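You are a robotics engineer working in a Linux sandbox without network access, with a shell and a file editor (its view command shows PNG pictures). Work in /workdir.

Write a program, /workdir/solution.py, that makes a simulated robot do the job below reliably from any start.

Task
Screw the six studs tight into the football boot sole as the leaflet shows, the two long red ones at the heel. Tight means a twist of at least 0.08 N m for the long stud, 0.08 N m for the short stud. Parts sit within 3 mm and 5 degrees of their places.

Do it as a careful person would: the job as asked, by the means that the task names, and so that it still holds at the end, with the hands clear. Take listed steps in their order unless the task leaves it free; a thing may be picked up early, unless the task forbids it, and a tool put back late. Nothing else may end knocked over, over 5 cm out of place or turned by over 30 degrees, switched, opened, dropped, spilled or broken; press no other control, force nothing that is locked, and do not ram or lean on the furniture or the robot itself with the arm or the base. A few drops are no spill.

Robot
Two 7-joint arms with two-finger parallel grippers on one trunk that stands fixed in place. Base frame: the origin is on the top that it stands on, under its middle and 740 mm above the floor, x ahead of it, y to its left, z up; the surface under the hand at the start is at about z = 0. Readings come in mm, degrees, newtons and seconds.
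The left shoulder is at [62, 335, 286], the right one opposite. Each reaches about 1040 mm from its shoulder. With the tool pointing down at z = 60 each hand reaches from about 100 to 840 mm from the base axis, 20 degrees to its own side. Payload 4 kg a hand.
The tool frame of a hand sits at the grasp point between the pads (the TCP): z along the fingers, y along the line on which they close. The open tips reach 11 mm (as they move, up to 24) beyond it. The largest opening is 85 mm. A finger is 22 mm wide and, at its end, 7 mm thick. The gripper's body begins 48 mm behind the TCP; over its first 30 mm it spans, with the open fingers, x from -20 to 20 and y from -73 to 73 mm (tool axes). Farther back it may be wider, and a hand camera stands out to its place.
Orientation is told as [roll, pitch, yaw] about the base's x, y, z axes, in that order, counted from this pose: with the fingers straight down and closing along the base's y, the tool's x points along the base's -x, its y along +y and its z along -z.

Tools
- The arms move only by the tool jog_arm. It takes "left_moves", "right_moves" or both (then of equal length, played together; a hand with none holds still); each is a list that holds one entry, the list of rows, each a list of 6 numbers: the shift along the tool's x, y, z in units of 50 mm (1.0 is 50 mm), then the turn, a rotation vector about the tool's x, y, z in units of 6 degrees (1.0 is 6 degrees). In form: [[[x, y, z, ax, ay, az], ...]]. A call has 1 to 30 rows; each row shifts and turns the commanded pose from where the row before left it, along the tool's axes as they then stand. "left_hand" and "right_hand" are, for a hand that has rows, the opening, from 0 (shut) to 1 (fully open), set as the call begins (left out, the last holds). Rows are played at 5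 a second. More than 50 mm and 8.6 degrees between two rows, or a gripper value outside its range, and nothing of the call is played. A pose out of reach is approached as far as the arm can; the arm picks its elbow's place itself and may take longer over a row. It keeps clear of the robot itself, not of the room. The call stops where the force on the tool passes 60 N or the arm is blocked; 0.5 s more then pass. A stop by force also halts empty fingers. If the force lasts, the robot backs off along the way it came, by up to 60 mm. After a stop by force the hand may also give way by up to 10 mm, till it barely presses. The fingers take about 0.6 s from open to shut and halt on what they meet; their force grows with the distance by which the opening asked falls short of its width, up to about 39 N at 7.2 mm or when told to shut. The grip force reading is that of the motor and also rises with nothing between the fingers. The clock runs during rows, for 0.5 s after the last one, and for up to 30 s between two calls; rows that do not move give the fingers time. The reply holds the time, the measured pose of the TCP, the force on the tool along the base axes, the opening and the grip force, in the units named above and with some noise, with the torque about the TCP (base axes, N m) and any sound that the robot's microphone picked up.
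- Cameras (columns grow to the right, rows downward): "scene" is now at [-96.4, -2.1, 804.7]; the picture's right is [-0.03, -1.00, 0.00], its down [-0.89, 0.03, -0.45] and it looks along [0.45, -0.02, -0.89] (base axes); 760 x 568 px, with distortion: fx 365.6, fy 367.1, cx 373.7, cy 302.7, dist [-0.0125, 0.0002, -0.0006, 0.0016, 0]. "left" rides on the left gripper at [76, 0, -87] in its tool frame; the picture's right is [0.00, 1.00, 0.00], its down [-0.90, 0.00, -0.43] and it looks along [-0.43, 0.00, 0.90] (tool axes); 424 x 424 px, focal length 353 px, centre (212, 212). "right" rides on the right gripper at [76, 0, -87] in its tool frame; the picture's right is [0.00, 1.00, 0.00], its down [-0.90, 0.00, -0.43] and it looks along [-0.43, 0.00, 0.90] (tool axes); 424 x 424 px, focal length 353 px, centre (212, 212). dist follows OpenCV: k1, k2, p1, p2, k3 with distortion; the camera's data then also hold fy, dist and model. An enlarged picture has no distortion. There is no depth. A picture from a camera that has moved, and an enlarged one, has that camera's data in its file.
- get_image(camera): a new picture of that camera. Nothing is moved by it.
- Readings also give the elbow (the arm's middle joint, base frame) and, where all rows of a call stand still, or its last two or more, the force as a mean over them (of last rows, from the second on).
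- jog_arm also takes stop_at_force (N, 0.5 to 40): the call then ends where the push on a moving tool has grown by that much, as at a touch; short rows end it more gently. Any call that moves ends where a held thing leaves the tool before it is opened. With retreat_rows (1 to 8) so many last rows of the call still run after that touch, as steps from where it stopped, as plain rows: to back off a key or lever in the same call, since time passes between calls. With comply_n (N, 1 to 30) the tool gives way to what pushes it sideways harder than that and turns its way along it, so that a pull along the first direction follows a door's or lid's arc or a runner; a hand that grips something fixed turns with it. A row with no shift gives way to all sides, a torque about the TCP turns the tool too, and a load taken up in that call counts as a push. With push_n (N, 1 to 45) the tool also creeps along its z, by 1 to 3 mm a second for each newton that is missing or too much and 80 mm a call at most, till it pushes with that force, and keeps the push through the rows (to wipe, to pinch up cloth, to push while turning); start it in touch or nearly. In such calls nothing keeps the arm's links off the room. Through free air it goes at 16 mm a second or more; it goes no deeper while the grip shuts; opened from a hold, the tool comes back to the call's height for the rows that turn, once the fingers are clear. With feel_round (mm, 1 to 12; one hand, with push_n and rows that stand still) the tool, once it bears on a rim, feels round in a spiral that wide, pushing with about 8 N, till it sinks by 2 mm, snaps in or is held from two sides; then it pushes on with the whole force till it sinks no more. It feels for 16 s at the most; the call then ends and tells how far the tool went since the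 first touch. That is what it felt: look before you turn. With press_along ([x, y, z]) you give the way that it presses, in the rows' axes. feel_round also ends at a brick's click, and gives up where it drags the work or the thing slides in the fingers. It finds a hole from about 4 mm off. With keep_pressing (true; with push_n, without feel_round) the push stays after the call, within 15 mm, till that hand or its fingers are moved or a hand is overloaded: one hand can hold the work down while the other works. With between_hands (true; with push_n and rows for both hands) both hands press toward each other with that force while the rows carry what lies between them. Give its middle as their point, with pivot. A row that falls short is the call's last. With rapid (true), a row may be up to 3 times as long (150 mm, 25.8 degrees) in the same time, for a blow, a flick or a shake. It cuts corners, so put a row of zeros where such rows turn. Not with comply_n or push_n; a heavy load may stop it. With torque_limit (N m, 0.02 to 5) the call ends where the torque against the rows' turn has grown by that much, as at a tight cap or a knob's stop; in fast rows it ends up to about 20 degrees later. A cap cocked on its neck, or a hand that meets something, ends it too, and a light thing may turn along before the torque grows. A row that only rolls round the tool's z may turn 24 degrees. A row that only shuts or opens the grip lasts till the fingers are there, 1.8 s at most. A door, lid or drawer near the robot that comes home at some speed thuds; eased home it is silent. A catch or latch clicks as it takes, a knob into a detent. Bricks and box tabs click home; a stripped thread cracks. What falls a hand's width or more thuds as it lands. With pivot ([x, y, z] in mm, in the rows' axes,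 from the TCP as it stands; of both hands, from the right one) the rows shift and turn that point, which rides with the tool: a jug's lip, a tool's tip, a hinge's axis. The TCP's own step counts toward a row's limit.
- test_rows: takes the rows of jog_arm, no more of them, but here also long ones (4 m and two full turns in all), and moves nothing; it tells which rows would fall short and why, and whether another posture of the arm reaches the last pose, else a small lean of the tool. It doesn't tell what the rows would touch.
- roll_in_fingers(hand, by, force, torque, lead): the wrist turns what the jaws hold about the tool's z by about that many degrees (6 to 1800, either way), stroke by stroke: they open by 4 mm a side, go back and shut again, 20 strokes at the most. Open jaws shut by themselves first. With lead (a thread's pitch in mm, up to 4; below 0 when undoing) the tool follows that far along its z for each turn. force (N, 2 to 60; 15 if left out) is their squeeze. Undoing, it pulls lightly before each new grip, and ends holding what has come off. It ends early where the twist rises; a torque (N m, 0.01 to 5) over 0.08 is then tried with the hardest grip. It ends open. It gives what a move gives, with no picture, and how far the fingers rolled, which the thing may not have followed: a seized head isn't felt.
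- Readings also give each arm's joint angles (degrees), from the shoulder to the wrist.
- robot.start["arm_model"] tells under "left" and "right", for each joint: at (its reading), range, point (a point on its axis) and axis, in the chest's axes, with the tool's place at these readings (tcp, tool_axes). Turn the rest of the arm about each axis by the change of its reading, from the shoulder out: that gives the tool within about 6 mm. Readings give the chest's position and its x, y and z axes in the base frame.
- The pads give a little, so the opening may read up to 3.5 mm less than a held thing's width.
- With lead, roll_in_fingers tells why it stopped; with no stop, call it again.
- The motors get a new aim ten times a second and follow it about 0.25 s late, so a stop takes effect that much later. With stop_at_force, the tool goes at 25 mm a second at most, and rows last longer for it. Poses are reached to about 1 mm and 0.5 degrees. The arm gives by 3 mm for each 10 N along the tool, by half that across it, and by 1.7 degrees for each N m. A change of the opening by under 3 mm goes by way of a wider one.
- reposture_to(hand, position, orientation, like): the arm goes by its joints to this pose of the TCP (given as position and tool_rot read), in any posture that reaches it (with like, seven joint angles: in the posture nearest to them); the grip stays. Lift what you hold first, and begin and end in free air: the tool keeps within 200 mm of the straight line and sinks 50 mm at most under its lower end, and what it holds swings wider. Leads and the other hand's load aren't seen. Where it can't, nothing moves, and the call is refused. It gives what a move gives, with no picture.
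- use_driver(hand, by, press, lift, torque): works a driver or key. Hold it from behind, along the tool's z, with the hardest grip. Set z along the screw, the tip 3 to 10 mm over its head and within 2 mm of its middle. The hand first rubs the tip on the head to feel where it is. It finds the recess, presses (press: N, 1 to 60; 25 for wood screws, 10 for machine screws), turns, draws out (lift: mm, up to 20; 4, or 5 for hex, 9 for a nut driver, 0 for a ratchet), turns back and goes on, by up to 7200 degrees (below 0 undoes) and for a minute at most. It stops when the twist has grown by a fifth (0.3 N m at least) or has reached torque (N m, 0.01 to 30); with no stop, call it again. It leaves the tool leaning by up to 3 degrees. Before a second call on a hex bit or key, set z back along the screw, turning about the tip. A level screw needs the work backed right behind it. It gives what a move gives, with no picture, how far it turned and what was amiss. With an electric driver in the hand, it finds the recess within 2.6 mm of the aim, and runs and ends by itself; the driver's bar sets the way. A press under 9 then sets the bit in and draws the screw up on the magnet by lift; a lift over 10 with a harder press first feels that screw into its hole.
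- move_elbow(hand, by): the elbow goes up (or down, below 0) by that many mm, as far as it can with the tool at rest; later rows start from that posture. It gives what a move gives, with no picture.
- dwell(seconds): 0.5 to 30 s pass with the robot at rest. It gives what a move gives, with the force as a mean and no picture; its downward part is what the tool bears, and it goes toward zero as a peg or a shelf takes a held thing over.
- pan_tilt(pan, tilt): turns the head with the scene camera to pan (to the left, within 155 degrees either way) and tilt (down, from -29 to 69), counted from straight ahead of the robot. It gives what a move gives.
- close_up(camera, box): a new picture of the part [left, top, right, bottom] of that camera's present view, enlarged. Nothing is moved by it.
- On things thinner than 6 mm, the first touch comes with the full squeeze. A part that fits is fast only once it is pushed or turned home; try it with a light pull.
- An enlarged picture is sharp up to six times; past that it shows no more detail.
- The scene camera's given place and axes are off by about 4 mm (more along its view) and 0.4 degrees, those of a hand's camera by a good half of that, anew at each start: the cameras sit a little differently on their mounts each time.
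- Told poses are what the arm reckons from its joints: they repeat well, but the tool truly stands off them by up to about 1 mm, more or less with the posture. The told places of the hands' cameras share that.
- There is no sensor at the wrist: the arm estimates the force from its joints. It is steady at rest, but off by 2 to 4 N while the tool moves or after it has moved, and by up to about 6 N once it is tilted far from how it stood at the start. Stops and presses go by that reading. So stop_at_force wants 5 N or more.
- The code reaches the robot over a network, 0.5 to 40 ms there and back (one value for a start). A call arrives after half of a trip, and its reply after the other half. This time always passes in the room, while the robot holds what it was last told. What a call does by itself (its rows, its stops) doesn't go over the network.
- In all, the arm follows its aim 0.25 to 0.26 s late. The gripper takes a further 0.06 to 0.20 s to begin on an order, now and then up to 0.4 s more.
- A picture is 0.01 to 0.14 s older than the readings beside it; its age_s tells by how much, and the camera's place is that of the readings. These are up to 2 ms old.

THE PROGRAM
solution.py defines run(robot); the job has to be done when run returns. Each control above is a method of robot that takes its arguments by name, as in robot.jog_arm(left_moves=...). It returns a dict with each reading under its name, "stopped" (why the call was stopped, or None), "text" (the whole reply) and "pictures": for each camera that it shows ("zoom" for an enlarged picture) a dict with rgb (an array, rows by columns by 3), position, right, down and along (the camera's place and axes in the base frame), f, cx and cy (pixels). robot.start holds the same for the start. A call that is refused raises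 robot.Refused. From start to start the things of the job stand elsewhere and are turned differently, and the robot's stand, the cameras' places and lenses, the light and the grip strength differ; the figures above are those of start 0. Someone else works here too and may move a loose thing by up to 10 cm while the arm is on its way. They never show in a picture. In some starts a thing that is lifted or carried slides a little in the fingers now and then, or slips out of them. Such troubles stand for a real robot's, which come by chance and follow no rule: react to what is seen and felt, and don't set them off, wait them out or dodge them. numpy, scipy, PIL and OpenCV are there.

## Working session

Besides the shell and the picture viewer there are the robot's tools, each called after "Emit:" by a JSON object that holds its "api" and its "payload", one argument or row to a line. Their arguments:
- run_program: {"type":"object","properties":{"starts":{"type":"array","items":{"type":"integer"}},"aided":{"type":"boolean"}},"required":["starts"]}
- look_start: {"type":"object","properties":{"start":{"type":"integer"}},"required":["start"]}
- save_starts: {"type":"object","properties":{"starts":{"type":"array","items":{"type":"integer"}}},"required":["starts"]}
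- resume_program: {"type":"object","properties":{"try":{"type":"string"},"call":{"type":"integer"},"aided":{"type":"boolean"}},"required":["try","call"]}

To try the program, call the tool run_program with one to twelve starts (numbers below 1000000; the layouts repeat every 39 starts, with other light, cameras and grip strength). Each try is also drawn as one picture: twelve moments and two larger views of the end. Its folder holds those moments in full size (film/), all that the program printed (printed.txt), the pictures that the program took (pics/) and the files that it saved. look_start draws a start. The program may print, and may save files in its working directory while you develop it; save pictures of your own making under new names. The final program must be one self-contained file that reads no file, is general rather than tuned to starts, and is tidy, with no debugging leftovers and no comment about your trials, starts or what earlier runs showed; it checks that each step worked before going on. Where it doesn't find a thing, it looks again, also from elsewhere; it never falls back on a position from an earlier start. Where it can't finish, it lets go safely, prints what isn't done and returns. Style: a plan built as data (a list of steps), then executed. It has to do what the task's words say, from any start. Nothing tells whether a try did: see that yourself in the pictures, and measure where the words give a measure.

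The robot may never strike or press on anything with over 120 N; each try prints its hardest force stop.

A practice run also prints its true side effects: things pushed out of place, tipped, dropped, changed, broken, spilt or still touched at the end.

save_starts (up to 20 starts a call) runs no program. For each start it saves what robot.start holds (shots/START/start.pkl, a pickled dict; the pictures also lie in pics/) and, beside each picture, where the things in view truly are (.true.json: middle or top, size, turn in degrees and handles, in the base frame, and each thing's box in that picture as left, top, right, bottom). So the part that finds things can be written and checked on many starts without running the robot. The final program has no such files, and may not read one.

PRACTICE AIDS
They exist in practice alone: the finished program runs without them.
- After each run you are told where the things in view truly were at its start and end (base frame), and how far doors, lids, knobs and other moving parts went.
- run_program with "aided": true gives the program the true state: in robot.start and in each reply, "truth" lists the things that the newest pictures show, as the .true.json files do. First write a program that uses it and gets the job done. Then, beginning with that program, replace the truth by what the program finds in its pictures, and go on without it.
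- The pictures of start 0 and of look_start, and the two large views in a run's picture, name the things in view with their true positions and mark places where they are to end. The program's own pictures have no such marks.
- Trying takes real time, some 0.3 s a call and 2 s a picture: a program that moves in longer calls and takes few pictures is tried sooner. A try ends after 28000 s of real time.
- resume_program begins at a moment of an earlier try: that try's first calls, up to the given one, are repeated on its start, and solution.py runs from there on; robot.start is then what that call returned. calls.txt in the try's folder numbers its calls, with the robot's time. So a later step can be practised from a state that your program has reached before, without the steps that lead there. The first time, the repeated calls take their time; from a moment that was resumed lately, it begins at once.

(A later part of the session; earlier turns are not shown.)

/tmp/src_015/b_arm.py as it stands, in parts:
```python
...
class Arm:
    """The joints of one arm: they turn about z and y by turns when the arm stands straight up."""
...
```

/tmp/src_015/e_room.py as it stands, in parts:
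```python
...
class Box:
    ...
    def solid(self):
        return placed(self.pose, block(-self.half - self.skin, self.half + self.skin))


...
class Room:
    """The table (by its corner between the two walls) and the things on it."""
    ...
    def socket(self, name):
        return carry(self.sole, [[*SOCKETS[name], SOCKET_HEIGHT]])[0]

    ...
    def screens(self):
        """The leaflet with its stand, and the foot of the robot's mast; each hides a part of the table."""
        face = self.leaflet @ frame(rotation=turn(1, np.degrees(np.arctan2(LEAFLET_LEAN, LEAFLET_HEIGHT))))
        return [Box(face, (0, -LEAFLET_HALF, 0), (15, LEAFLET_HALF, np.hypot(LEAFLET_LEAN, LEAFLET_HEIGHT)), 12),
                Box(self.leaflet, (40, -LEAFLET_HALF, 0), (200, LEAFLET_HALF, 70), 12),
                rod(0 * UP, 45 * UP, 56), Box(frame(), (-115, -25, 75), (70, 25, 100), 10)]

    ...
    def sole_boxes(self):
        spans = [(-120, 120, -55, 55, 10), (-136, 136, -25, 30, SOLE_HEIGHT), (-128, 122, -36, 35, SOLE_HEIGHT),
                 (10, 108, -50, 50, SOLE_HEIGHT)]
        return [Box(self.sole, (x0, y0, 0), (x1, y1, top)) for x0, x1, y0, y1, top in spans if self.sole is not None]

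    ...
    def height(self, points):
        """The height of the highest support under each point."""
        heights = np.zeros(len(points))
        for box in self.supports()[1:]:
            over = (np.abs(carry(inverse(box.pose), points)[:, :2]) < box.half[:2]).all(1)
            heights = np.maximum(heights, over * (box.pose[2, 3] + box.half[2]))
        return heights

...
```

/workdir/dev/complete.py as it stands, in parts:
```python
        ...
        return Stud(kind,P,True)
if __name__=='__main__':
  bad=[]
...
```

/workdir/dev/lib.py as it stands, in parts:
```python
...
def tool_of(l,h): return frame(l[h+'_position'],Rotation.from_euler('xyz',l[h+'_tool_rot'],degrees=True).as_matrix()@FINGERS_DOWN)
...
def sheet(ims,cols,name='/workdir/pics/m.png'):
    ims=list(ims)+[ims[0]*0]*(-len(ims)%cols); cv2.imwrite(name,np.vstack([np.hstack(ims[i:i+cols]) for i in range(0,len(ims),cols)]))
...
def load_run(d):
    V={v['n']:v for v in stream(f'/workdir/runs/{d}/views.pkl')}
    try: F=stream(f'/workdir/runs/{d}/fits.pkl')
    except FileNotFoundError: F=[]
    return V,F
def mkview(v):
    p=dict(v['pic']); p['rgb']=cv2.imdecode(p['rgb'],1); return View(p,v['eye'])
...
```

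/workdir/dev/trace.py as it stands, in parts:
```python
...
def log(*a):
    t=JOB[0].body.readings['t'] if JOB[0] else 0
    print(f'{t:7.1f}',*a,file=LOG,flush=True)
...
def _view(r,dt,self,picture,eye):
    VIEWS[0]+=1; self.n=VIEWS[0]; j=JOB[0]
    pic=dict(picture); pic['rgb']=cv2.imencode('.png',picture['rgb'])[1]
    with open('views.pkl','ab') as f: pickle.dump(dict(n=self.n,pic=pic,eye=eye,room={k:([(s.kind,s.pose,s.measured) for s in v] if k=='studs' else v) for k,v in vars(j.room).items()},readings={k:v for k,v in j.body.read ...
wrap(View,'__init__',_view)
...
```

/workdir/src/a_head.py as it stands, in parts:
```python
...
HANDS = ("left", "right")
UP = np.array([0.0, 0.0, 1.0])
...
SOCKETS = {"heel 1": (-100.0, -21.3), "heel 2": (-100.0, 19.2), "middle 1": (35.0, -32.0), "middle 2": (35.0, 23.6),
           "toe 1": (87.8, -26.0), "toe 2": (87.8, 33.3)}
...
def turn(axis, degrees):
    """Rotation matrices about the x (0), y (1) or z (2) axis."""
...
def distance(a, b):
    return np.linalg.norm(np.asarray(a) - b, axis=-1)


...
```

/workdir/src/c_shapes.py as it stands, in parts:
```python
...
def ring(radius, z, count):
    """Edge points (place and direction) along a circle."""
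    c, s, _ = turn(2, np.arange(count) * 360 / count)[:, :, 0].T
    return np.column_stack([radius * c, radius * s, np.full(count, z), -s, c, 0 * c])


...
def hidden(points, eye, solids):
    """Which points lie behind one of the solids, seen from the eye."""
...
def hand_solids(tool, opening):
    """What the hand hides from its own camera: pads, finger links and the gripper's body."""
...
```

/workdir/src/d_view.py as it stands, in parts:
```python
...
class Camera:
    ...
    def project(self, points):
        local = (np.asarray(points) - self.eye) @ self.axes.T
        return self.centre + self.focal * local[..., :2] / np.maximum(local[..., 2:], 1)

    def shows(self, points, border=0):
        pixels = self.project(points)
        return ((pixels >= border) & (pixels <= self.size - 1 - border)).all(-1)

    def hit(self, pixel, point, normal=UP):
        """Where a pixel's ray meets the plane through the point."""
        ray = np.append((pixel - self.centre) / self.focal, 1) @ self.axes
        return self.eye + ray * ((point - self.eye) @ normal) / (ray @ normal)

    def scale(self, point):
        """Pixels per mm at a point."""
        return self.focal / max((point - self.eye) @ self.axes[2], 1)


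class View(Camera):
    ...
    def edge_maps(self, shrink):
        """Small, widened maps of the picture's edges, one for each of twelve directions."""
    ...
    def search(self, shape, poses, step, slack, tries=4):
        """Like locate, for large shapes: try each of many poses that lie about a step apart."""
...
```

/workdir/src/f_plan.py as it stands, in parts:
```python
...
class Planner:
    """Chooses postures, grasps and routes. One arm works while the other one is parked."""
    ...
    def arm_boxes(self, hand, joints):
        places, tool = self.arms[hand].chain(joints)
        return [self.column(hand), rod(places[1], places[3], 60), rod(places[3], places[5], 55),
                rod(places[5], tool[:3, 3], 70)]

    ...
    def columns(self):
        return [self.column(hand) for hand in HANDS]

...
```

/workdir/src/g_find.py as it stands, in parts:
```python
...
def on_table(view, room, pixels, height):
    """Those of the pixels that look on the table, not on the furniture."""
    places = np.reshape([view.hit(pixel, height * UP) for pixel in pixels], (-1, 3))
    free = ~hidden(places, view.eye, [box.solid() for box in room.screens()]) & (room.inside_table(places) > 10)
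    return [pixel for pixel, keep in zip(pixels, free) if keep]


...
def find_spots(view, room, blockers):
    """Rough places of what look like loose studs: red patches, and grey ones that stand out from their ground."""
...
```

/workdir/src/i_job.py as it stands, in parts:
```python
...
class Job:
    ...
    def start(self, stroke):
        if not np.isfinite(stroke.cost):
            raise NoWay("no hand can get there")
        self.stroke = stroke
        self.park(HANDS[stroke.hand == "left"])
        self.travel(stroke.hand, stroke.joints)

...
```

```bash
cd /workdir; grep -v 'jog_\|repo ' runs/018_start65/log.txt | head -70 | cut -c1-220
```

```text
    0.0 >> prepare
    1.3    view 2 pads 0.71 [442.66 468.75 337.8 ] tilt 179.9 az 45 x 179.9 d [  5.19   1.26 -10.21] 0.0s
    1.3    camera left [ 0.86 -1.24 -1.2 ]
    1.3    view 3 pads 0.84 [375.32  28.94 324.38] tilt 180.0 az 100 x 180.0 d [  4.83  -0.25 -10.04] 0.0s
    1.3    camera right [ 0.52  0.26 -1.02]
   21.0 >> survey
   22.0    view 5 sole 0.62 [236.76 132.5 ] 108.7
   22.0    view 6 sole 0.5 [236.86 132.22] 108.6
   22.0    view 7 sole 0.51 [237.39 129.41] 108.4
   22.0    view 6 boards [(0.53, array([ 203.42, -146.84]), np.float64(-4.4))]
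   22.0    view 7 boards [(0.51, array([ 203.28, -147.44]), np.float64(-4.4))]
   22.0 >> inspect
   22.0    stroke left 0.8 swing 0.0
   29.8    view 8 boards [(0.8, array([227.23, 525.26]), np.float64(-6.4))]
   29.8    view 8 spots [('long', 98, 578, 10), ('short', 96, 426, 10), ('short', 260, 479, 19)]
   29.8    view 5 spots [('short', 269, 490, 19)]
   29.8    view 6 spots [('long', 343, -187, 10), ('short', 204, -58, 19), ('short', 269, 490, 19), ('short', 380, 547, 10), ('short', 297, -1, 10)]
   29.8    view 7 spots [('long', 343, -187, 10), ('short', 203, -58, 19), ('short', 236, -302, 10), ('short', 266, -1, 67)]
   29.8 >> seat long heel
   29.8 >> inspect
   29.8    stroke left 0.6 swing 0.0
   34.1    view 9 spots [('long', 98, 578, 10)]
   34.1    view 10 long 0.77 [ 97.39 578.39   4.59] tilt 0.3 az 175 x 49.4 d  0.6s
   34.1    view 10 long 0.77 [ 97.36 578.4    4.48] tilt 0.3 az 174 x 49.4 d [-0.03  0.01 -0.11] 0.3s
   34.1    loose [ 97.58 578.31   5.5 ] tilt 0.0 az 174 x 49.4
   34.1    direct 3.4 1.0s
   34.1    planned left 2.4 [ 0.33  0.   28.21] slant -5.0 spin 30.0
   34.1 >> pick
   34.1    stroke left 2.4 swing 0.0
   43.1    view 11 long 0.73 [ 96.54 578.59   4.92] tilt 0.6 az -138 x 49.6 d [-1.04  0.28 -0.58] 0.0s
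   49.5    view 12 long 0.57 [ 96.27 578.52  47.91] tilt 0.9 az 177 x 101.4 d [ 0.53 -0.48 -0.2 ] 0.1s
   49.5    load [ 0.48  0.08 28.96] slant -5.8 side -0.7
   49.5 >> set_in heel 2
   49.5    stroke left 0.9 swing 35.0
   58.2    view 13 long 0.58 [250.77  32.54  91.05] tilt 0.5 az -90 x 15.6 d [0.06 0.08 0.31] 0.1s
   58.2    load [ 0.43 -0.02 28.66] slant -5.5 side -0.5
   58.2    view 14 socket 0.86 [241.68  28.66  57.71] tilt 0.0 az 91 x 0.0 d [-8.98 -2.97 -0.29] 0.0s
   58.2    view 15 is_socket True heel 2 [0.23 0.73 0.21 0.23 0.19 0.21]
   62.0    view 16 long 0.57 [242.67  28.51  66.13] tilt 0.6 az 152 x 15.0 d [ 0.07  0.06 -0.09] 0.1s
   62.0    load [ 0.43 -0.11 28.76] slant -6.0 side -0.2
   69.4    view 17 long 0.74 [241.07  28.3   62.45] tilt 0.9 az 86 x 33.4 d [-0.68 -0.3   1.95] 0.1s
   69.4 >> tighten long heel
   69.4 !! no hand can get there
   69.4 >> recover
   78.0 >> survey
   79.0    view 19 sole 0.62 [236.72 132.51] 108.7
   79.0    view 20 sole 0.52 [236.85 132.2 ] 108.6
   79.0    view 21 sole 0.49 [237.47 129.36] 108.5
   79.0    view 20 boards [(0.53, array([ 203.37, -146.88]), np.float64(-4.4))]
   79.0    view 21 boards [(0.52, array([ 203.29, -147.39]), np.float64(-4.4))]
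   79.0    view 19 spots [('short', 269, 490, 19)]
   79.0    view 20 spots [('long', 343, -187, 10), ('short', 204, -58, 19), ('short', 269, 490, 19), ('short', 380, 547, 10), ('short', 296, -1, 10)]
   79.0    view 21 spots [('long', 343, -187, 10), ('short', 204, -58, 19), ('short', 236, -302, 10), ('short', 266, -1, 67)]
   79.0 >> tighten long heel
   79.0 !! no hand can get there
   79.0 >> recover
   83.7 >> survey
   84.7    view 23 sole 0.62 [236.7  132.51] 108.7
   84.7    view 24 sole 0.51 [236.84 132.2 ] 108.6
   84.7    view 25 sole 0.49 [237.5 129.4] 108.5
   84.7    view 24 boards [(0.54, array([ 203.34, -146.84]), np.float64(-4.4))]
   84.7    view 25 boards [(0.52, array([ 203.29, -147.38]), np.float64(-4.4))]
   84.7    view 23 spots [('short', 269, 490, 19)]
   84.7    view 24 spots [('long', 343, -187, 10), ('short', 204, -58, 19), ('short', 269, 490, 19), ('short', 380, 547, 10), ('short', 296, -1, 10)]
   84.7    view 25 spots [('long', 343, -187, 10), ('short', 203, -58, 19), ('short', 236, -302, 10), ('short', 266, -1, 67)]
   84.7 >> tighten long heel
   84.7 !! no hand can get there
   84.7 >> recover
   89.2 >> survey
   90.2    view 27 sole 0.62 [236.72 132.5 ] 108.7
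```

```bash
cd /workdir && cat > dev/rolls.py <<'E'
import re,glob,sys
for f in sorted(glob.glob(f'/workdir/runs/{sys.argv[1]}_start*/log.txt')):
    out=[]
    for l in open(f):
        if '>> tighten' in l: out.append([l.split()[-2]])
        m=re.search(r'roll (.) \[.*?([\d.]+) *\] tilt.* w ([\d.]+) (the twist)?.*rolled: ([\d.]+) strokes: (\d+)',l)
        if m: out[-1].append(f"{m[5][:-2]}{'T' if m[4] else ''}/{m[6]}"+('' if float(m[3])<23.5 else f'w{m[3]}')) ; out[-1][0]=out[-1][0].split(':')[0]+':'+m[1]
    print(f.split('/')[-2],' | '.join(re.sub(r'(\. )+',lambda m:f'{len(m[0])//2}x ',' '.join(o).replace('180/2','.')+' ').strip() for o in out if len(o)>1))
E
python3 dev/rolls.py 018; grep -n 'second toe\|!!' runs/018_start63/log.txt | head -4;  awk '/tighten short toe/{f=1} f' runs/018_start63/log.txt | grep -v 'jog_\|repo \|roll ' | head -70 | cut -c1-200
```

```text
018_start41 long:r 11x 143T/3 1T/2 | long:r 120/2 120/2 120/2 120/2 120/2 120/2 120/2 120/2 120/2 120/2 120/2 120/2 120/2 120/2 120/2 120/2 120/2 87T/3 2T/2 | short:l 11x 144T/3 0T/2 | short:l 11x 143T/3 0T/2 | short:r 11x 144T/3 1T/2 | short:l 11x 143T/3 1T/2
018_start46 long:l 11x 143T/3 2T/2 | long:r 11x 143T/3 1T/2 | short:r 11x 142T/3 2T/2 | short:r 120/2 120/2 120/2 120/2 120/2 120/2 120/2 120/2 120/2 120/2 120/2 120/2 120/2 120/2 120/2 120/2 120/2 87T/3 58T/4 2T/2 | short:r 11x 143T/3 1T/2 | short:r 60/1 60/1 60/1 60/1 60/1 60/1 60/1 60/1 60/1 60/1 60/1 60/1 60/1 60/1 60/1 60/1 60/1 60/1 60/1 60/1 60/1 60/1 60/1 60/1 60/1 60/1 60/1 60/1 60/1 60/1 60/1 60/1 60/1 60/1 60/1 22T/2 27/2 2T/2
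018_start50 long:l 11x 143T/3 0T/2 | long:r 11x 143T/3 0T/2 | short:r 11x 143T/3 0T/2 | short:l 11x 143T/3 2T/2 | short:r 11x 143T/3 1T/2 | short:r 11x 143T/3 0T/2
018_start51 long:l 11x 142T/3 2T/2 | long:r 11x 143T/3 152/2 22T/2w25.6 2T/2 | short:r 11x 143T/3 1T/2 | short:l 11x 142T/3 1T/2 | short:r 11x 143T/3 1T/2 | short:l 11x 143T/3 1T/2
018_start53 long:r 11x 143T/3 1T/2 | long:r 11x 143T/3 1T/2 | short:l 11x 143T/3 0T/2 | short:l 11x 143T/3 0T/2 | short:l 11x 143T/3 0T/2 | short:l 11x 143T/3 1T/2
018_start6 long:r 11x 143T/3 150/2w23.6 22T/2w26.0 2T/2 | long:r 11x 144T/3 1T/2 | short:r 11x 180/3w23.6 22T/2w26.0 2T/2 | short:r 11x 180/3w23.6 22T/2w26.0 152/2 22T/2w26.0 2T/2 | short:l 11x 143T/3 151/2w23.6 22T/2w26.0 151/2w23.6 22T/2w26.0 58T/4 58T/4 151/2w23.6 22T/2w26.0 | short:r 2T/2 | short:l 11x 143T/3 58T/4 151/2w23.6 22T/2w26.0 2T/2
018_start61 long:r 11x 143T/3 1T/2 | long:l 11x 143T/3 1T/2 | short:l 11x 143T/3 2T/2 | short:l 11x 143T/3 1T/2 | short:l 11x 143T/3 0T/2 | short:l 11x 144T/3 2T/2
018_start62 long:r 11x 143T/3 1T/2 | long:l 11x 143T/3 1T/2 | short:r 11x 144T/3 1T/2 | short:r 11x 143T/3 0T/2 | short:r 11x 143T/3 0T/2 | short:r 120/3 120/3 120/3 120/3 120/3 120/3 120/3 120/3 120/3 120/3 120/3 120/3 120/3 120/3 120/3 120/3 120/3 71T/3 1T/2
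018_start63 long:l 11x 143T/3 2T/2 | long:r 11x 143T/3 1T/2 | short:l 11x 143T/3 1T/2 | short:l 11x 143T/3 1T/2 | short:l 11x 143T/3 1T/2
018_start65 
018_start73 long:l 11x 143T/3 1T/2 | long:l 11x 143T/3 0T/2 | short:r 11x 143T/3 0T/2 | short:l 11x 144T/3 0T/2 | short:l 11x 143T/3 1T/2 | short:r 11x 143T/3 0T/2
018_start76 long:l 11x 143T/3 1T/2 | long:l 11x 144T/3 2T/2 | short:r 11x 144T/3 2T/2 | short:r 11x 143T/3 1T/2 | short:r 11x 143T/3 2T/2 | short:l 11x 180/3w23.6 21T/2w26.0 2T/2
179:  372.6 !! the right hand was stopped: stopped in row 6 (right hand): the held thing left the tool; the commanded pose is now the measured one
615: 1519.6 !! no hand can get there
714: 1641.2 !! the right arm has no free way
790: 1742.2 !! the right arm has no free way
 1288.0 >> tighten short toe
 1288.0    stroke left 1.3 swing 180
 1298.8    view 86 short 0.69 [321.38 230.5   62.45] tilt 0.4 az 144 x 35.4 d [0.29 0.02 1.95] 0.1s
 1298.8    stroke left 1.2 swing 180
 1504.6    view 87 short 0.69 [321.07 230.75  57.93] tilt 0.2 az 158 x 8.9 d [-0.31  0.25 -2.57] 0.1s
 1504.6 >> seat short toe
 1504.6 >> inspect
 1504.6    stroke right 2.1 swing 0.0
 1519.6    view 88 spots []
 1519.6    view 89 short 0.37 [ 493.76 -497.61    7.99] tilt 75.5 az -90 x -70.8 d  0.6s
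 1519.6    view 89 short 0.36 [ 493.29 -497.45   13.61] tilt 75.5 az -90 x -70.4 d [-0.47  0.16  5.62] 0.3s
 1519.6    loose [ 493.81 -498.59    9.19] tilt 75.5 az -90 x -70.4
 1519.6    direct inf 0.1s
 1519.6    relayed inf 0.1s
 1519.6 >> nudge
 1519.6 !! no hand can get there
 1519.6 >> recover
 1530.9 >> survey
 1531.9    view 91 sole 0.66 [327.27 136.18] 74.7
 1531.9    view 92 sole 0.63 [327.3  136.29] 74.7
 1531.9    view 93 sole 0.59 [327.28 135.7 ] 74.5
 1531.9    view 91 boards [(0.77, array([361.39, 443.21]), np.float64(-22.8))]
 1531.9    view 92 boards [(0.74, array([361.39, 443.24]), np.float64(-22.8)), (0.86, array([ 295.46, -203.24]), np.float64(-0.1))]
 1531.9    view 93 boards [(0.84, array([ 295.59, -203.31]), np.float64(-0.1))]
 1531.9    view 91 spots []
 1531.9    view 92 spots []
 1531.9    view 93 spots [('short', 496, -490, 10)]
 1531.9 >> seat short toe
 1531.9 >> inspect
 1531.9    stroke left 1.0 swing 0.0
 1543.8    view 94 boards [(0.64, array([363.12, 443.48]), np.float64(-22.8))]
 1543.8    view 94 spots [('short', 289, 247, 10), ('short', 333, 279, 10)]
 1543.8    view 95 short 0.15 [236.34 399.78  10.52] tilt 95.4 az -18 x 81.5 d  0.6s
 1543.8    view 95 short 0.20 [237.71 402.07  14.86] tilt 96.6 az -20 x 75.8 d [1.37 2.29 4.33] 0.3s
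 1543.8    loose [237.04 403.15   9.56] tilt 96.6 az -20 x 75.8
 1543.8 >> inspect
 1543.8    stroke right 2.1 swing 0.0
 1561.9    view 96 spots []
 1561.9    view 97 short 0.35 [ 496.26 -487.97    9.21] tilt 73.5 az -90 x -99.5 d  0.6s
 1561.9    view 97 short 0.34 [ 494.72 -485.73   16.76] tilt 73.5 az -90 x -73.4 d [-1.54  2.24  7.55] 0.3s
 1561.9    loose [ 494.72 -485.73   16.76] tilt 73.5 az -90 x -73.4
 1561.9 >> inspect
 1561.9    stroke left 1.0 swing 0.0
 1577.9    view 98 boards [(0.36, array([364.37, 444.54]), np.float64(-23.3))]
 1577.9    view 98 sole 0.7 [329.06 137.3 ] 74.7
 1577.9    view 98 spots []
 1577.9    view 99 short 0.17 [301.66 243.38   9.7 ] tilt 101.0 az 165 x -22.6 d  0.7s
 1577.9    view 99 short 0.31 [301.76 244.57  10.97] tilt 97.3 az 165 x -93.7 d [0.1  1.2  1.27] 0.3s
 1577.9    loose [301.76 244.57  10.97] tilt 97.3 az 165 x -93.7
 1588.4 >> survey
 1589.4    view 101 sole 0.66 [327.26 136.19] 74.7
 1589.4    view 102 sole 0.64 [327.28 136.29] 74.7
 1589.4    view 103 sole 0.59 [327.28 135.8 ] 74.6
 1589.4    view 101 boards [(0.77, array([361.39, 443.19]), np.float64(-22.8))]
 1589.4    view 102 boards [(0.74, array([361.4 , 443.26]), np.float64(-22.8)), (0.86, array([ 295.46, -203.25]), np.float64(-0.2))]
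 1589.4    view 103 boards [(0.84, array([ 295.59, -203.32]), np.float64(-0.1))]
 1589.4    view 101 spots []
 1589.4    view 102 spots []
 1589.4    view 103 spots [('short', 496, -490, 10)]
 1589.4 >> inspect
 1589.4    stroke right 2.4 swing 0.0
 1597.5    view 104 spots []
 1597.5    view 105 short 0.21 [ 499.1  -494.06    8.73] tilt 70.7 az -90 x -88.2 d  0.6s
 1597.5    view 105 short 0.26 [ 499.86 -495.23    8.26] tilt 65.1 az -90 x -27.3 d [ 0.77 -1.16 -0.47] 0.3s
 1597.5    loose [ 499.87 -495.06    8.61] tilt 65.1 az -90 x -27.3
 1597.5 >> inspect
 1597.5    stroke left 0.7 swing 0.0
 1610.3    view 106 spots [('short', -46, 677, 10)]
 1610.3 >> inspect
 1610.3    stroke left 7.2 swing 0.0
```

```bash
cd /workdir && cat dev/show.py; grep -n 'spots' runs/018_start63/log.txt | head -12 | cut -c1-200; python3 dev/show.py 3 500 018_start63:93r,89,97,99,7r,103r
```

```text
exec(open('/workdir/dev/lib.py').read())
# usage: show.py cols size run:n,n,n ...
cols,size=int(sys.argv[1]),int(sys.argv[2]); ims=[]
for a in sys.argv[3:]:
    d,ns=a.split(':'); V,F=load_run(d)
    for n in ns.split(','):
        raw=n.endswith('r'); n=int(n.rstrip('r'))
        v=mkview(V[n]); fs=[f for f in F if f[0]==n]
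        items=[(shape_of(f[1]),f[3],f[5][2] if len(f[5])>2 else ()) for f in fs if not raw]
        im=overlay(v,items,size/v.rgb.shape[1],f'{d[4:]} {n} '+' '.join(f'{f[2]:.2f}' for f in fs))
        o=np.zeros((size,size,3),np.uint8); o[:im.shape[0]]=im[:size]; ims.append(o)
sheet(ims,cols)
17:   22.8    view 5 spots [('long', 321, 474, 19), ('short', 362, 419, 19)]
18:   22.8    view 6 spots [('long', 320, 473, 19), ('long', 320, -247, 19), ('short', 362, 419, 19), ('short', 223, -62, 10)]
19:   22.8    view 7 spots [('long', 320, -247, 19), ('short', 496, -490, 10), ('short', 223, -63, 10)]
23:   30.9    view 8 spots [('short', 172, 404, 10), ('short', -46, 677, 10)]
29:   34.0    view 9 spots [('long', 324, 476, 19), ('short', 363, 420, 19), ('short', 170, 405, 10)]
120:  297.3    view 21 spots [('long', 323, -246, 19)]
158:  348.5    view 26 spots [('long', 481, 3, 10), ('short', 361, 40, 10)]
191:  380.6    view 31 spots [('short', 362, 419, 19)]
192:  380.6    view 32 spots [('long', 482, -35, 10), ('short', 362, 419, 19), ('short', 223, -62, 10)]
193:  380.6    view 33 spots [('long', 483, -35, 10), ('short', 496, -490, 10), ('short', 223, -63, 10)]
199:  386.8    view 34 spots [('long', 488, -29, 10), ('short', 362, 43, 10), ('short', 409, -128, 10), ('short', 371, -169, 19), ('short', 358, -101, 18)]
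233:  426.1    view 39 spots [('long', 521, 4, 10)]
```

View /workdir/pics/m.png

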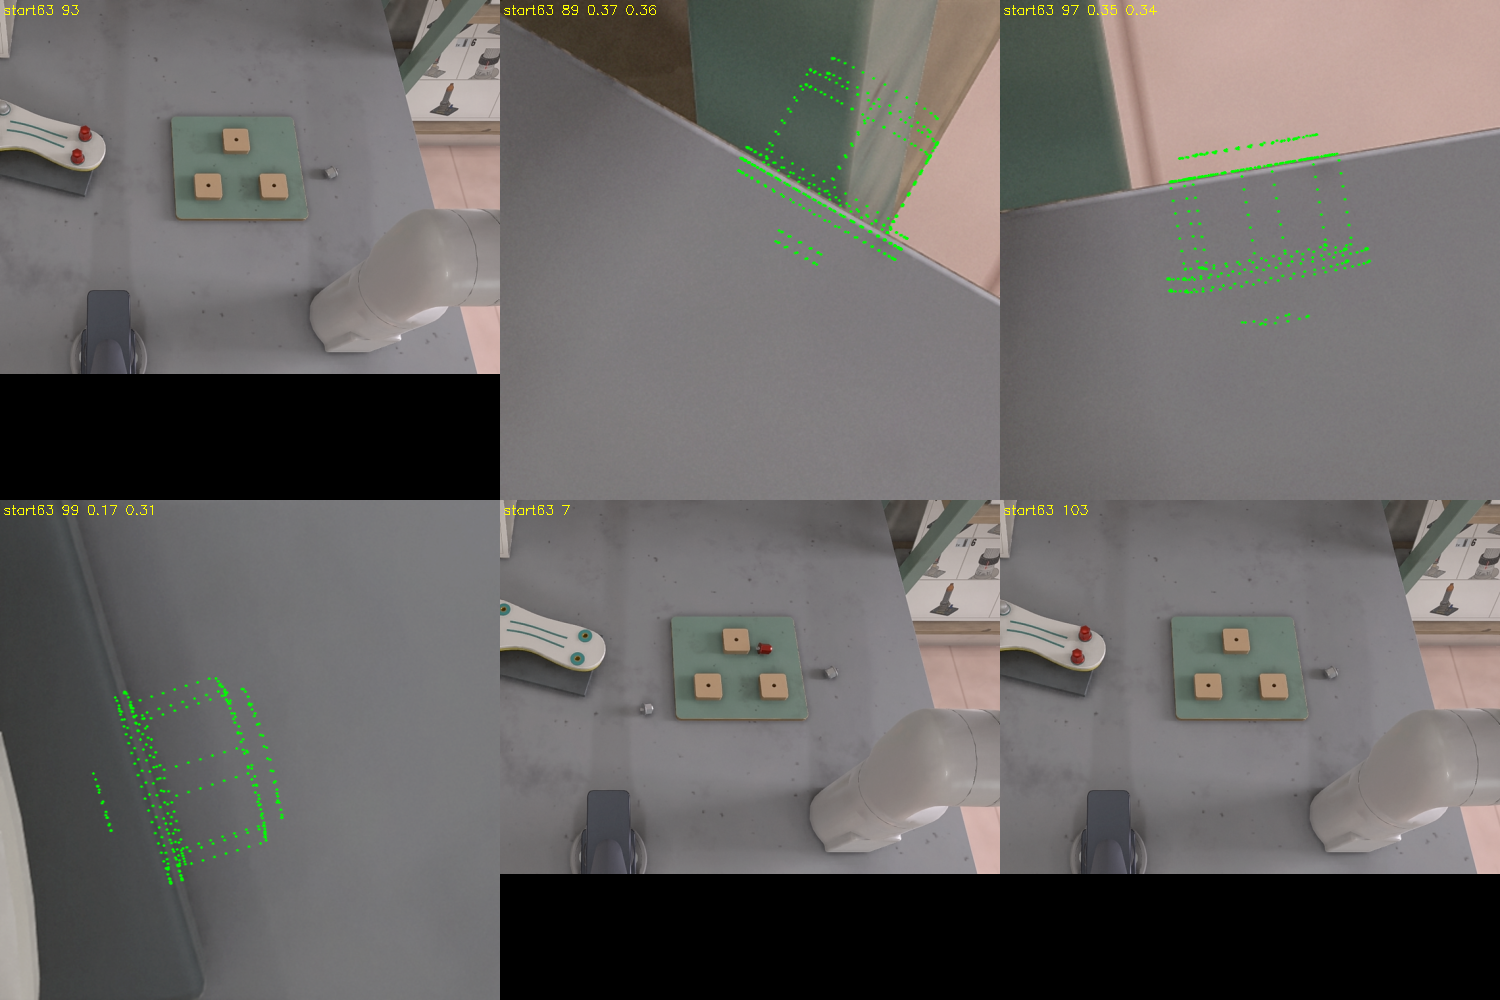

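```bash
cd /workdir && cat > dev/spotdata.py <<'E'
exec(open('/workdir/dev/lib.py').read())
import re
# collects the views on which find_spots ran, with the truth, into /tmp/spotviews/
os.makedirs('/tmp/spotviews',exist_ok=True)
for d in sorted(glob.glob('/workdir/runs/0*_start*')):
    name=d.split('/')[-1]; out=f'/tmp/spotviews/{name}.pkl'
    if os.path.exists(out) or not os.path.exists(d+'/views.pkl') or not os.path.exists(d+'/log.txt') or int(name[:3])<12: continue
    V,F=load_run(name); ns=[int(m) for m in re.findall(r'view (\d+) spots',open(d+'/log.txt').read())]
    keep=[];heads=0;hands=0
    for n in ns:
        v=V[n]
        if not v.get('truth'): continue
        head=v['eye'][2]>700
        heads+=head; hands+=not head
        if head and heads>9 or not head and hands>14: continue
        later=next((V[k] for k in sorted(V) if k>=n and V[k]['room']['sole'] is not None and len(V[k]['room']['boards'])==2),v)
        keep.append(dict(v,room=dict(later['room'],studs=[],seated=v['room']['seated']),run=name))
    pickle.dump(keep,open(out,'wb')); print(name,len(keep),end='; ')
E
python3 dev/spotdata.py; python3 - <<'E'
import pickle
k=pickle.load(open('/tmp/spotviews/018_start63.pkl','rb'))
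print(k[2]['truth'][:3]); print(k[2]['pic'].keys(), k[2]['readings'].keys())
E
```

```text
013_start0 13; 013_start5 7; 013_start8 11; 014_start35 0; 014_start5 0; 014_start8 0; 015_start1 21; 015_start11 19; 015_start12 20; 015_start15 23; 015_start2 23; 015_start23 23; 015_start24 23; 015_start26 13; 015_start33 12; 015_start37 23; 015_start6 23; 015_start7 23; 017_start1 23; 017_start15 15; 017_start33 23; 017_start6 18; 018_start41 23; 018_start46 11; 018_start50 23; 018_start51 21; 018_start53 12; 018_start6 19; 018_start61 17; 018_start62 23; 018_start63 23; 018_start65 11; 018_start73 20; 018_start76 20; [{'name': 'boot sole', 'centre': [329.0, 138.0, 29.0], 'size': [273.0, 110.0, 58.0], 'yaw': 75.0, 'tilt': 0, 'foot_top_z': [0.0, 58.0]}, {'name': 'long stud', 'centre': [323.0, -244.0, 18.0], 'size': [19.0, 19.0, 24.0], 'yaw': -2.0, 'tilt': 94, 'foot_top_z': [5.0, 30.0]}, {'name': 'long stud', 'centre': [324.0, 476.0, 21.0], 'size': [19.0, 19.0, 24.0], 'yaw': 158.0, 'tilt': 0, 'foot_top_z': [9.0, 34.0]}]
dict_keys(['position', 'right', 'down', 'along', 'f', 'cx', 'cy', 'age_s', 'rgb']) dict_keys(['stopped', 'text', 't', 'left_position', 'left_tool_rot', 'left_wrist_force', 'left_ft_torque', 'left_grip_width', 'left_grip_force', 'left_joint angles', 'left_elbow', 'right_position', 'right_tool_rot', 'right_wrist_force', 'right_ft_torque', 'right_grip_width', 'right_grip_force', 'right_joint angles', 'right_elbow', 'chest position', 'chest axes', 'head pan, tilt'])
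```

```bash
cd /workdir && cat > dev/spottest.py <<'E'
exec(open('/workdir/dev/lib.py').read())
ST=pickle.load(open('/workdir/shots/0/start.pkl','rb')); ARMS={h:Arm(ST['arm_model'][h],np.array(ST['chest position'])) for h in HANDS}
def cases(pattern='*'):
    for f in sorted(glob.glob(f'/tmp/spotviews/{pattern}.pkl')):
        for v in pickle.load(open(f,'rb')):
            room=Room(**v['room'])
            if room.sole is None: continue
            view=mkview(v); P=Planner(ARMS,room,None); rd=v['readings']; head=v['eye'][2]>700
            if head: bl=[b.solid() for h in HANDS for b in P.arm_boxes(h,np.array(rd[h+'_joint angles']))]
            else:
                h=min(HANDS,key=lambda h:distance(rd[h+'_position'],v['eye'])); bl=hand_solids(tool_of(rd,h),rd[h+'_grip_width'])+[b.solid() for b in P.columns()]
            T=[(t['name'].split()[0],np.array(t['centre'])) for t in v['truth'] if t['name'].endswith('stud')]
            sc=bl+[b.solid() for b in room.screens()+room.sole_boxes()]
            want=[(k,c) for k,c in T if c[2]<40 and view.shows(c,14*view.scale(c)) and not hidden(c[None],view.eye,sc)[0]]
            yield f"{v['run']}:{v['n']}",head,view,room,bl,T,want
def crop(view,p,text,half=30,size=150):
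    u=view.project(p); s=view.scale(p); k=size/(2*half*s)
    im=cv2.warpAffine(view.rgb[...,::-1],np.array([[k,0,size/2-k*u[0]],[0,k,size/2-k*u[1]]]),(size,size),flags=cv2.INTER_CUBIC)
    im=(255*(im/255.)**.7).astype(np.uint8); cv2.putText(im,text,(1,10),0,.33,(0,255,255)); return im
if __name__=='__main__':
    n=Counter(); miss=[];false=[]
    for name,head,view,room,bl,T,want in cases(*sys.argv[1:]):
        t0=time.time(); S=find_spots(view,room,bl); n['t']+=time.time()-t0; w='head' if head else 'hand'; n[w+' views']+=1
        for k,c in want:
            ok=any(s.kind==k and distance(s.middle,c)<19 for s in S); n[w+' found' if ok else w+' missed']+=1
            if not ok: miss.append(crop(view,c,name[1:].replace('start','')+w[1]))
        for s in S:
            if not any(s.kind==k and distance(s.middle,c)<25 for k,c in T):
                n[w+' false']+=1; false.append(crop(view,s.middle,name[1:].replace('start','')+w[1]+s.kind[0]))
    print(sorted(n.items()))
    rng=np.random.default_rng(0); some=lambda L,m:[L[i] for i in np.sort(rng.permutation(len(L))[:m])]
    miss=some(miss,30); blank=np.zeros((150,150,3),np.uint8)
    sheet(miss+[blank]*(-len(miss)%10)+some(false,50)+[blank],10)
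E
time python3 dev/spottest.py
```

```text
[('hand false', 183), ('hand found', 365), ('hand missed', 8), ('hand views', 330), ('head false', 169), ('head found', 511), ('head missed', 8), ('head views', 249), ('t', 46.66879725456238)]
real	1m1.966s
user	0m58.467s
sys	0m1.966s
```

View /workdir/pics/m.png

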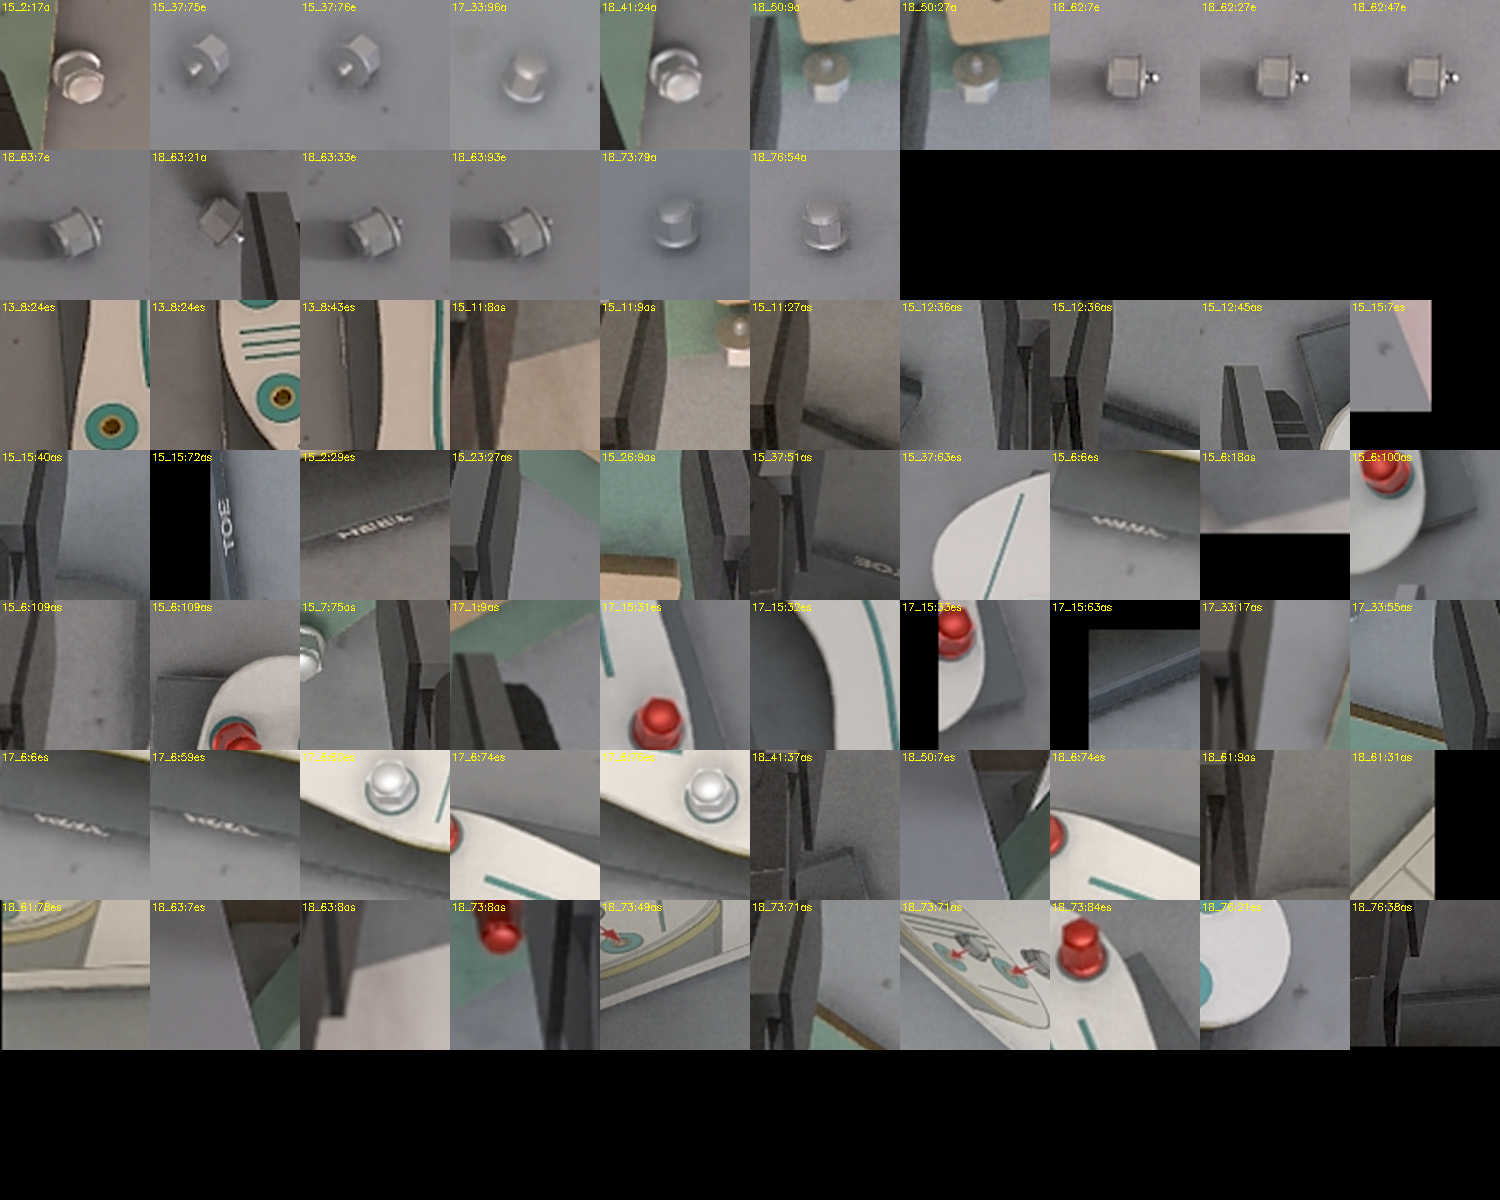

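```bash
cd /workdir && cat > /tmp/t12.py <<'E'
exec(open('/workdir/dev/spottest.py').read().split("if __name__")[0])
def rings(view,scale,r0,r1,win):
    shrink=max(1,round(scale)); maps=view.edge_maps(shrink); k=scale/shrink; size=int(r1*k)+1
    rays=[]
    for i,direction in enumerate(turn(2,np.arange(24)*15)[:,:2,0]):
        kernel=np.zeros((2*size+1,)*2,np.uint8)
        kernel[tuple(np.round(size+np.outer(np.linspace(r0,r1,20)*k,direction)).astype(int).T[::-1])]=1
        rays.append(cv2.dilate(maps[i%12],kernel))
    rays=np.array(rays)
    sect=np.array([rays[np.arange(i,i+win)%24].mean(0) for i in range(24)])
    return shrink,rays.mean(0),sect.min(0)
out=[]
for name,head,view,room,bl,T,want in cases():
    scale=view.scale(view.hit(view.size/2,10*UP))
    shrink,mean,least=rings(view,scale,5.5,12.5,7)
    score=cv2.GaussianBlur(np.sqrt(mean*least),(0,0),1.5)
    peaks=(score>=cv2.dilate(score,np.ones((int(20*scale/shrink)|1,)*2,np.uint8)))&(score>.12)
    got=set()
    for y,x in np.argwhere(peaks):
        px=np.array([x,y])*shrink
        if not on_table(view,room,[px],15): continue
        ray=np.array([view.hit(px,z*UP) for z in range(70,9,-1)]); m=ray[np.argmax(ray[:,2]-room.height(ray)<10.5)]
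        if hidden(m[None],view.eye,bl)[0]: continue
        if any(distance(px,view.project(room.socket(n)+5*UP))<17*view.scale(room.socket(n)) for n in SOCKETS): continue
        d=[distance(view.project(c),px)/view.scale(c) for k,c in T]
        tr=bool(d) and min(d)<12
        if tr: got.add(tuple(T[int(np.argmin(d))][1]))
        out.append((name,head,tr,float(score[y,x]),float(mean[y,x]),float(least[y,x]),crop(view,m,name[1:].replace('start','')+f' {score[y,x]:.2f}'),min(d+[99])))
    for k,c in want:
        if tuple(c) not in got: out.append((name,head,True,0,0,0,crop(view,c,name[1:].replace('start','')+' none'),0))
pickle.dump(out,open('/tmp/ring.pkl','wb'))
for head in (1,0):
    t=np.array([o[3] for o in out if o[1]==head and o[2]]); f=np.array([o[3] for o in out if o[1]==head and not o[2]])
    print('head' if head else 'hand',len(t),[(th,int((t<th).sum()),int((f>th).sum())) for th in (.2,.25,.3,.35,.4,.45,.5)])
sheet([o[6] for o in sorted((o for o in out if o[2]),key=lambda o:o[3])[:30]]+[o[6] for o in sorted((o for o in out if not o[2]),key=lambda o:-o[3])[:200:4]],10)
E
time python3 /tmp/t12.py
```

```text
Still running in the background as job /tmp/bash_jobs.1000/f785974cd483 (pid 5324).
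numpy/_core/_methods.py:134: RuntimeWarning: overflow encountered in reduce
  ret = umr_sum(arr, axis, dtype, out, keepdims, where=where)
```

```bash
kill -- -$(cat /tmp/bash_jobs.1000/f785974cd483/pid); cd /workdir && cat > /tmp/t13.py <<'E'
exec(open('/workdir/dev/spottest.py').read().split("if __name__")[0])
S=[(round(view.scale(view.hit(view.size/2,10*UP)),2),head,name) for name,head,view,room,bl,T,want in cases()]
for h in (0,1):
    s=sorted(x for x in S if x[1]==h); print(s[:2],s[len(s)//2],s[-3:])
E
time python3 /tmp/t13.py
```

```text
[(np.float64(0.99), np.False_, '015_start1:8'), (np.float64(0.99), np.False_, '015_start2:42')] (np.float64(1.31), np.False_, '018_start51:77') [(np.float64(1.49), np.False_, '018_start62:93'), (np.float64(1.5), np.False_, '018_start62:104'), (np.float64(1.53), np.False_, '018_start61:65')]
[(np.float64(0.97), np.True_, '015_start11:48'), (np.float64(0.97), np.True_, '015_start11:5')] (np.float64(0.98), np.True_, '018_start73:35') [(np.float64(0.99), np.True_, '018_start73:84'), (np.float64(0.99), np.True_, '018_start76:20'), (np.float64(0.99), np.True_, '018_start76:6')]
real	0m14.414s
user	0m13.714s
sys	0m0.579s
```

```bash
cd /workdir && sed -i 's/rays.append(cv2.dilate(maps\[i%12\],kernel))/rays.append(cv2.dilate(maps[i%12],kernel,borderValue=0))/; s/(score>.12)/(score>.18)/' /tmp/t12.py && sed -i 's/in cases():/in cases(*sys.argv[1:]):/' /tmp/t12.py && time timeout 500 python3 /tmp/t12.py '018*6*'
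```

```text
head 93 [(0.2, 0, 5109), (0.25, 0, 2124), (0.3, 0, 751), (0.35, 0, 190), (0.4, 0, 32), (0.45, 0, 0), (0.5, 0, 0)]
hand 88 [(0.2, 0, 1455), (0.25, 0, 583), (0.3, 0, 303), (0.35, 0, 187), (0.4, 0, 110), (0.45, 1, 70), (0.5, 2, 18)]
real	1m1.515s
user	0m56.662s
sys	0m3.603s
```

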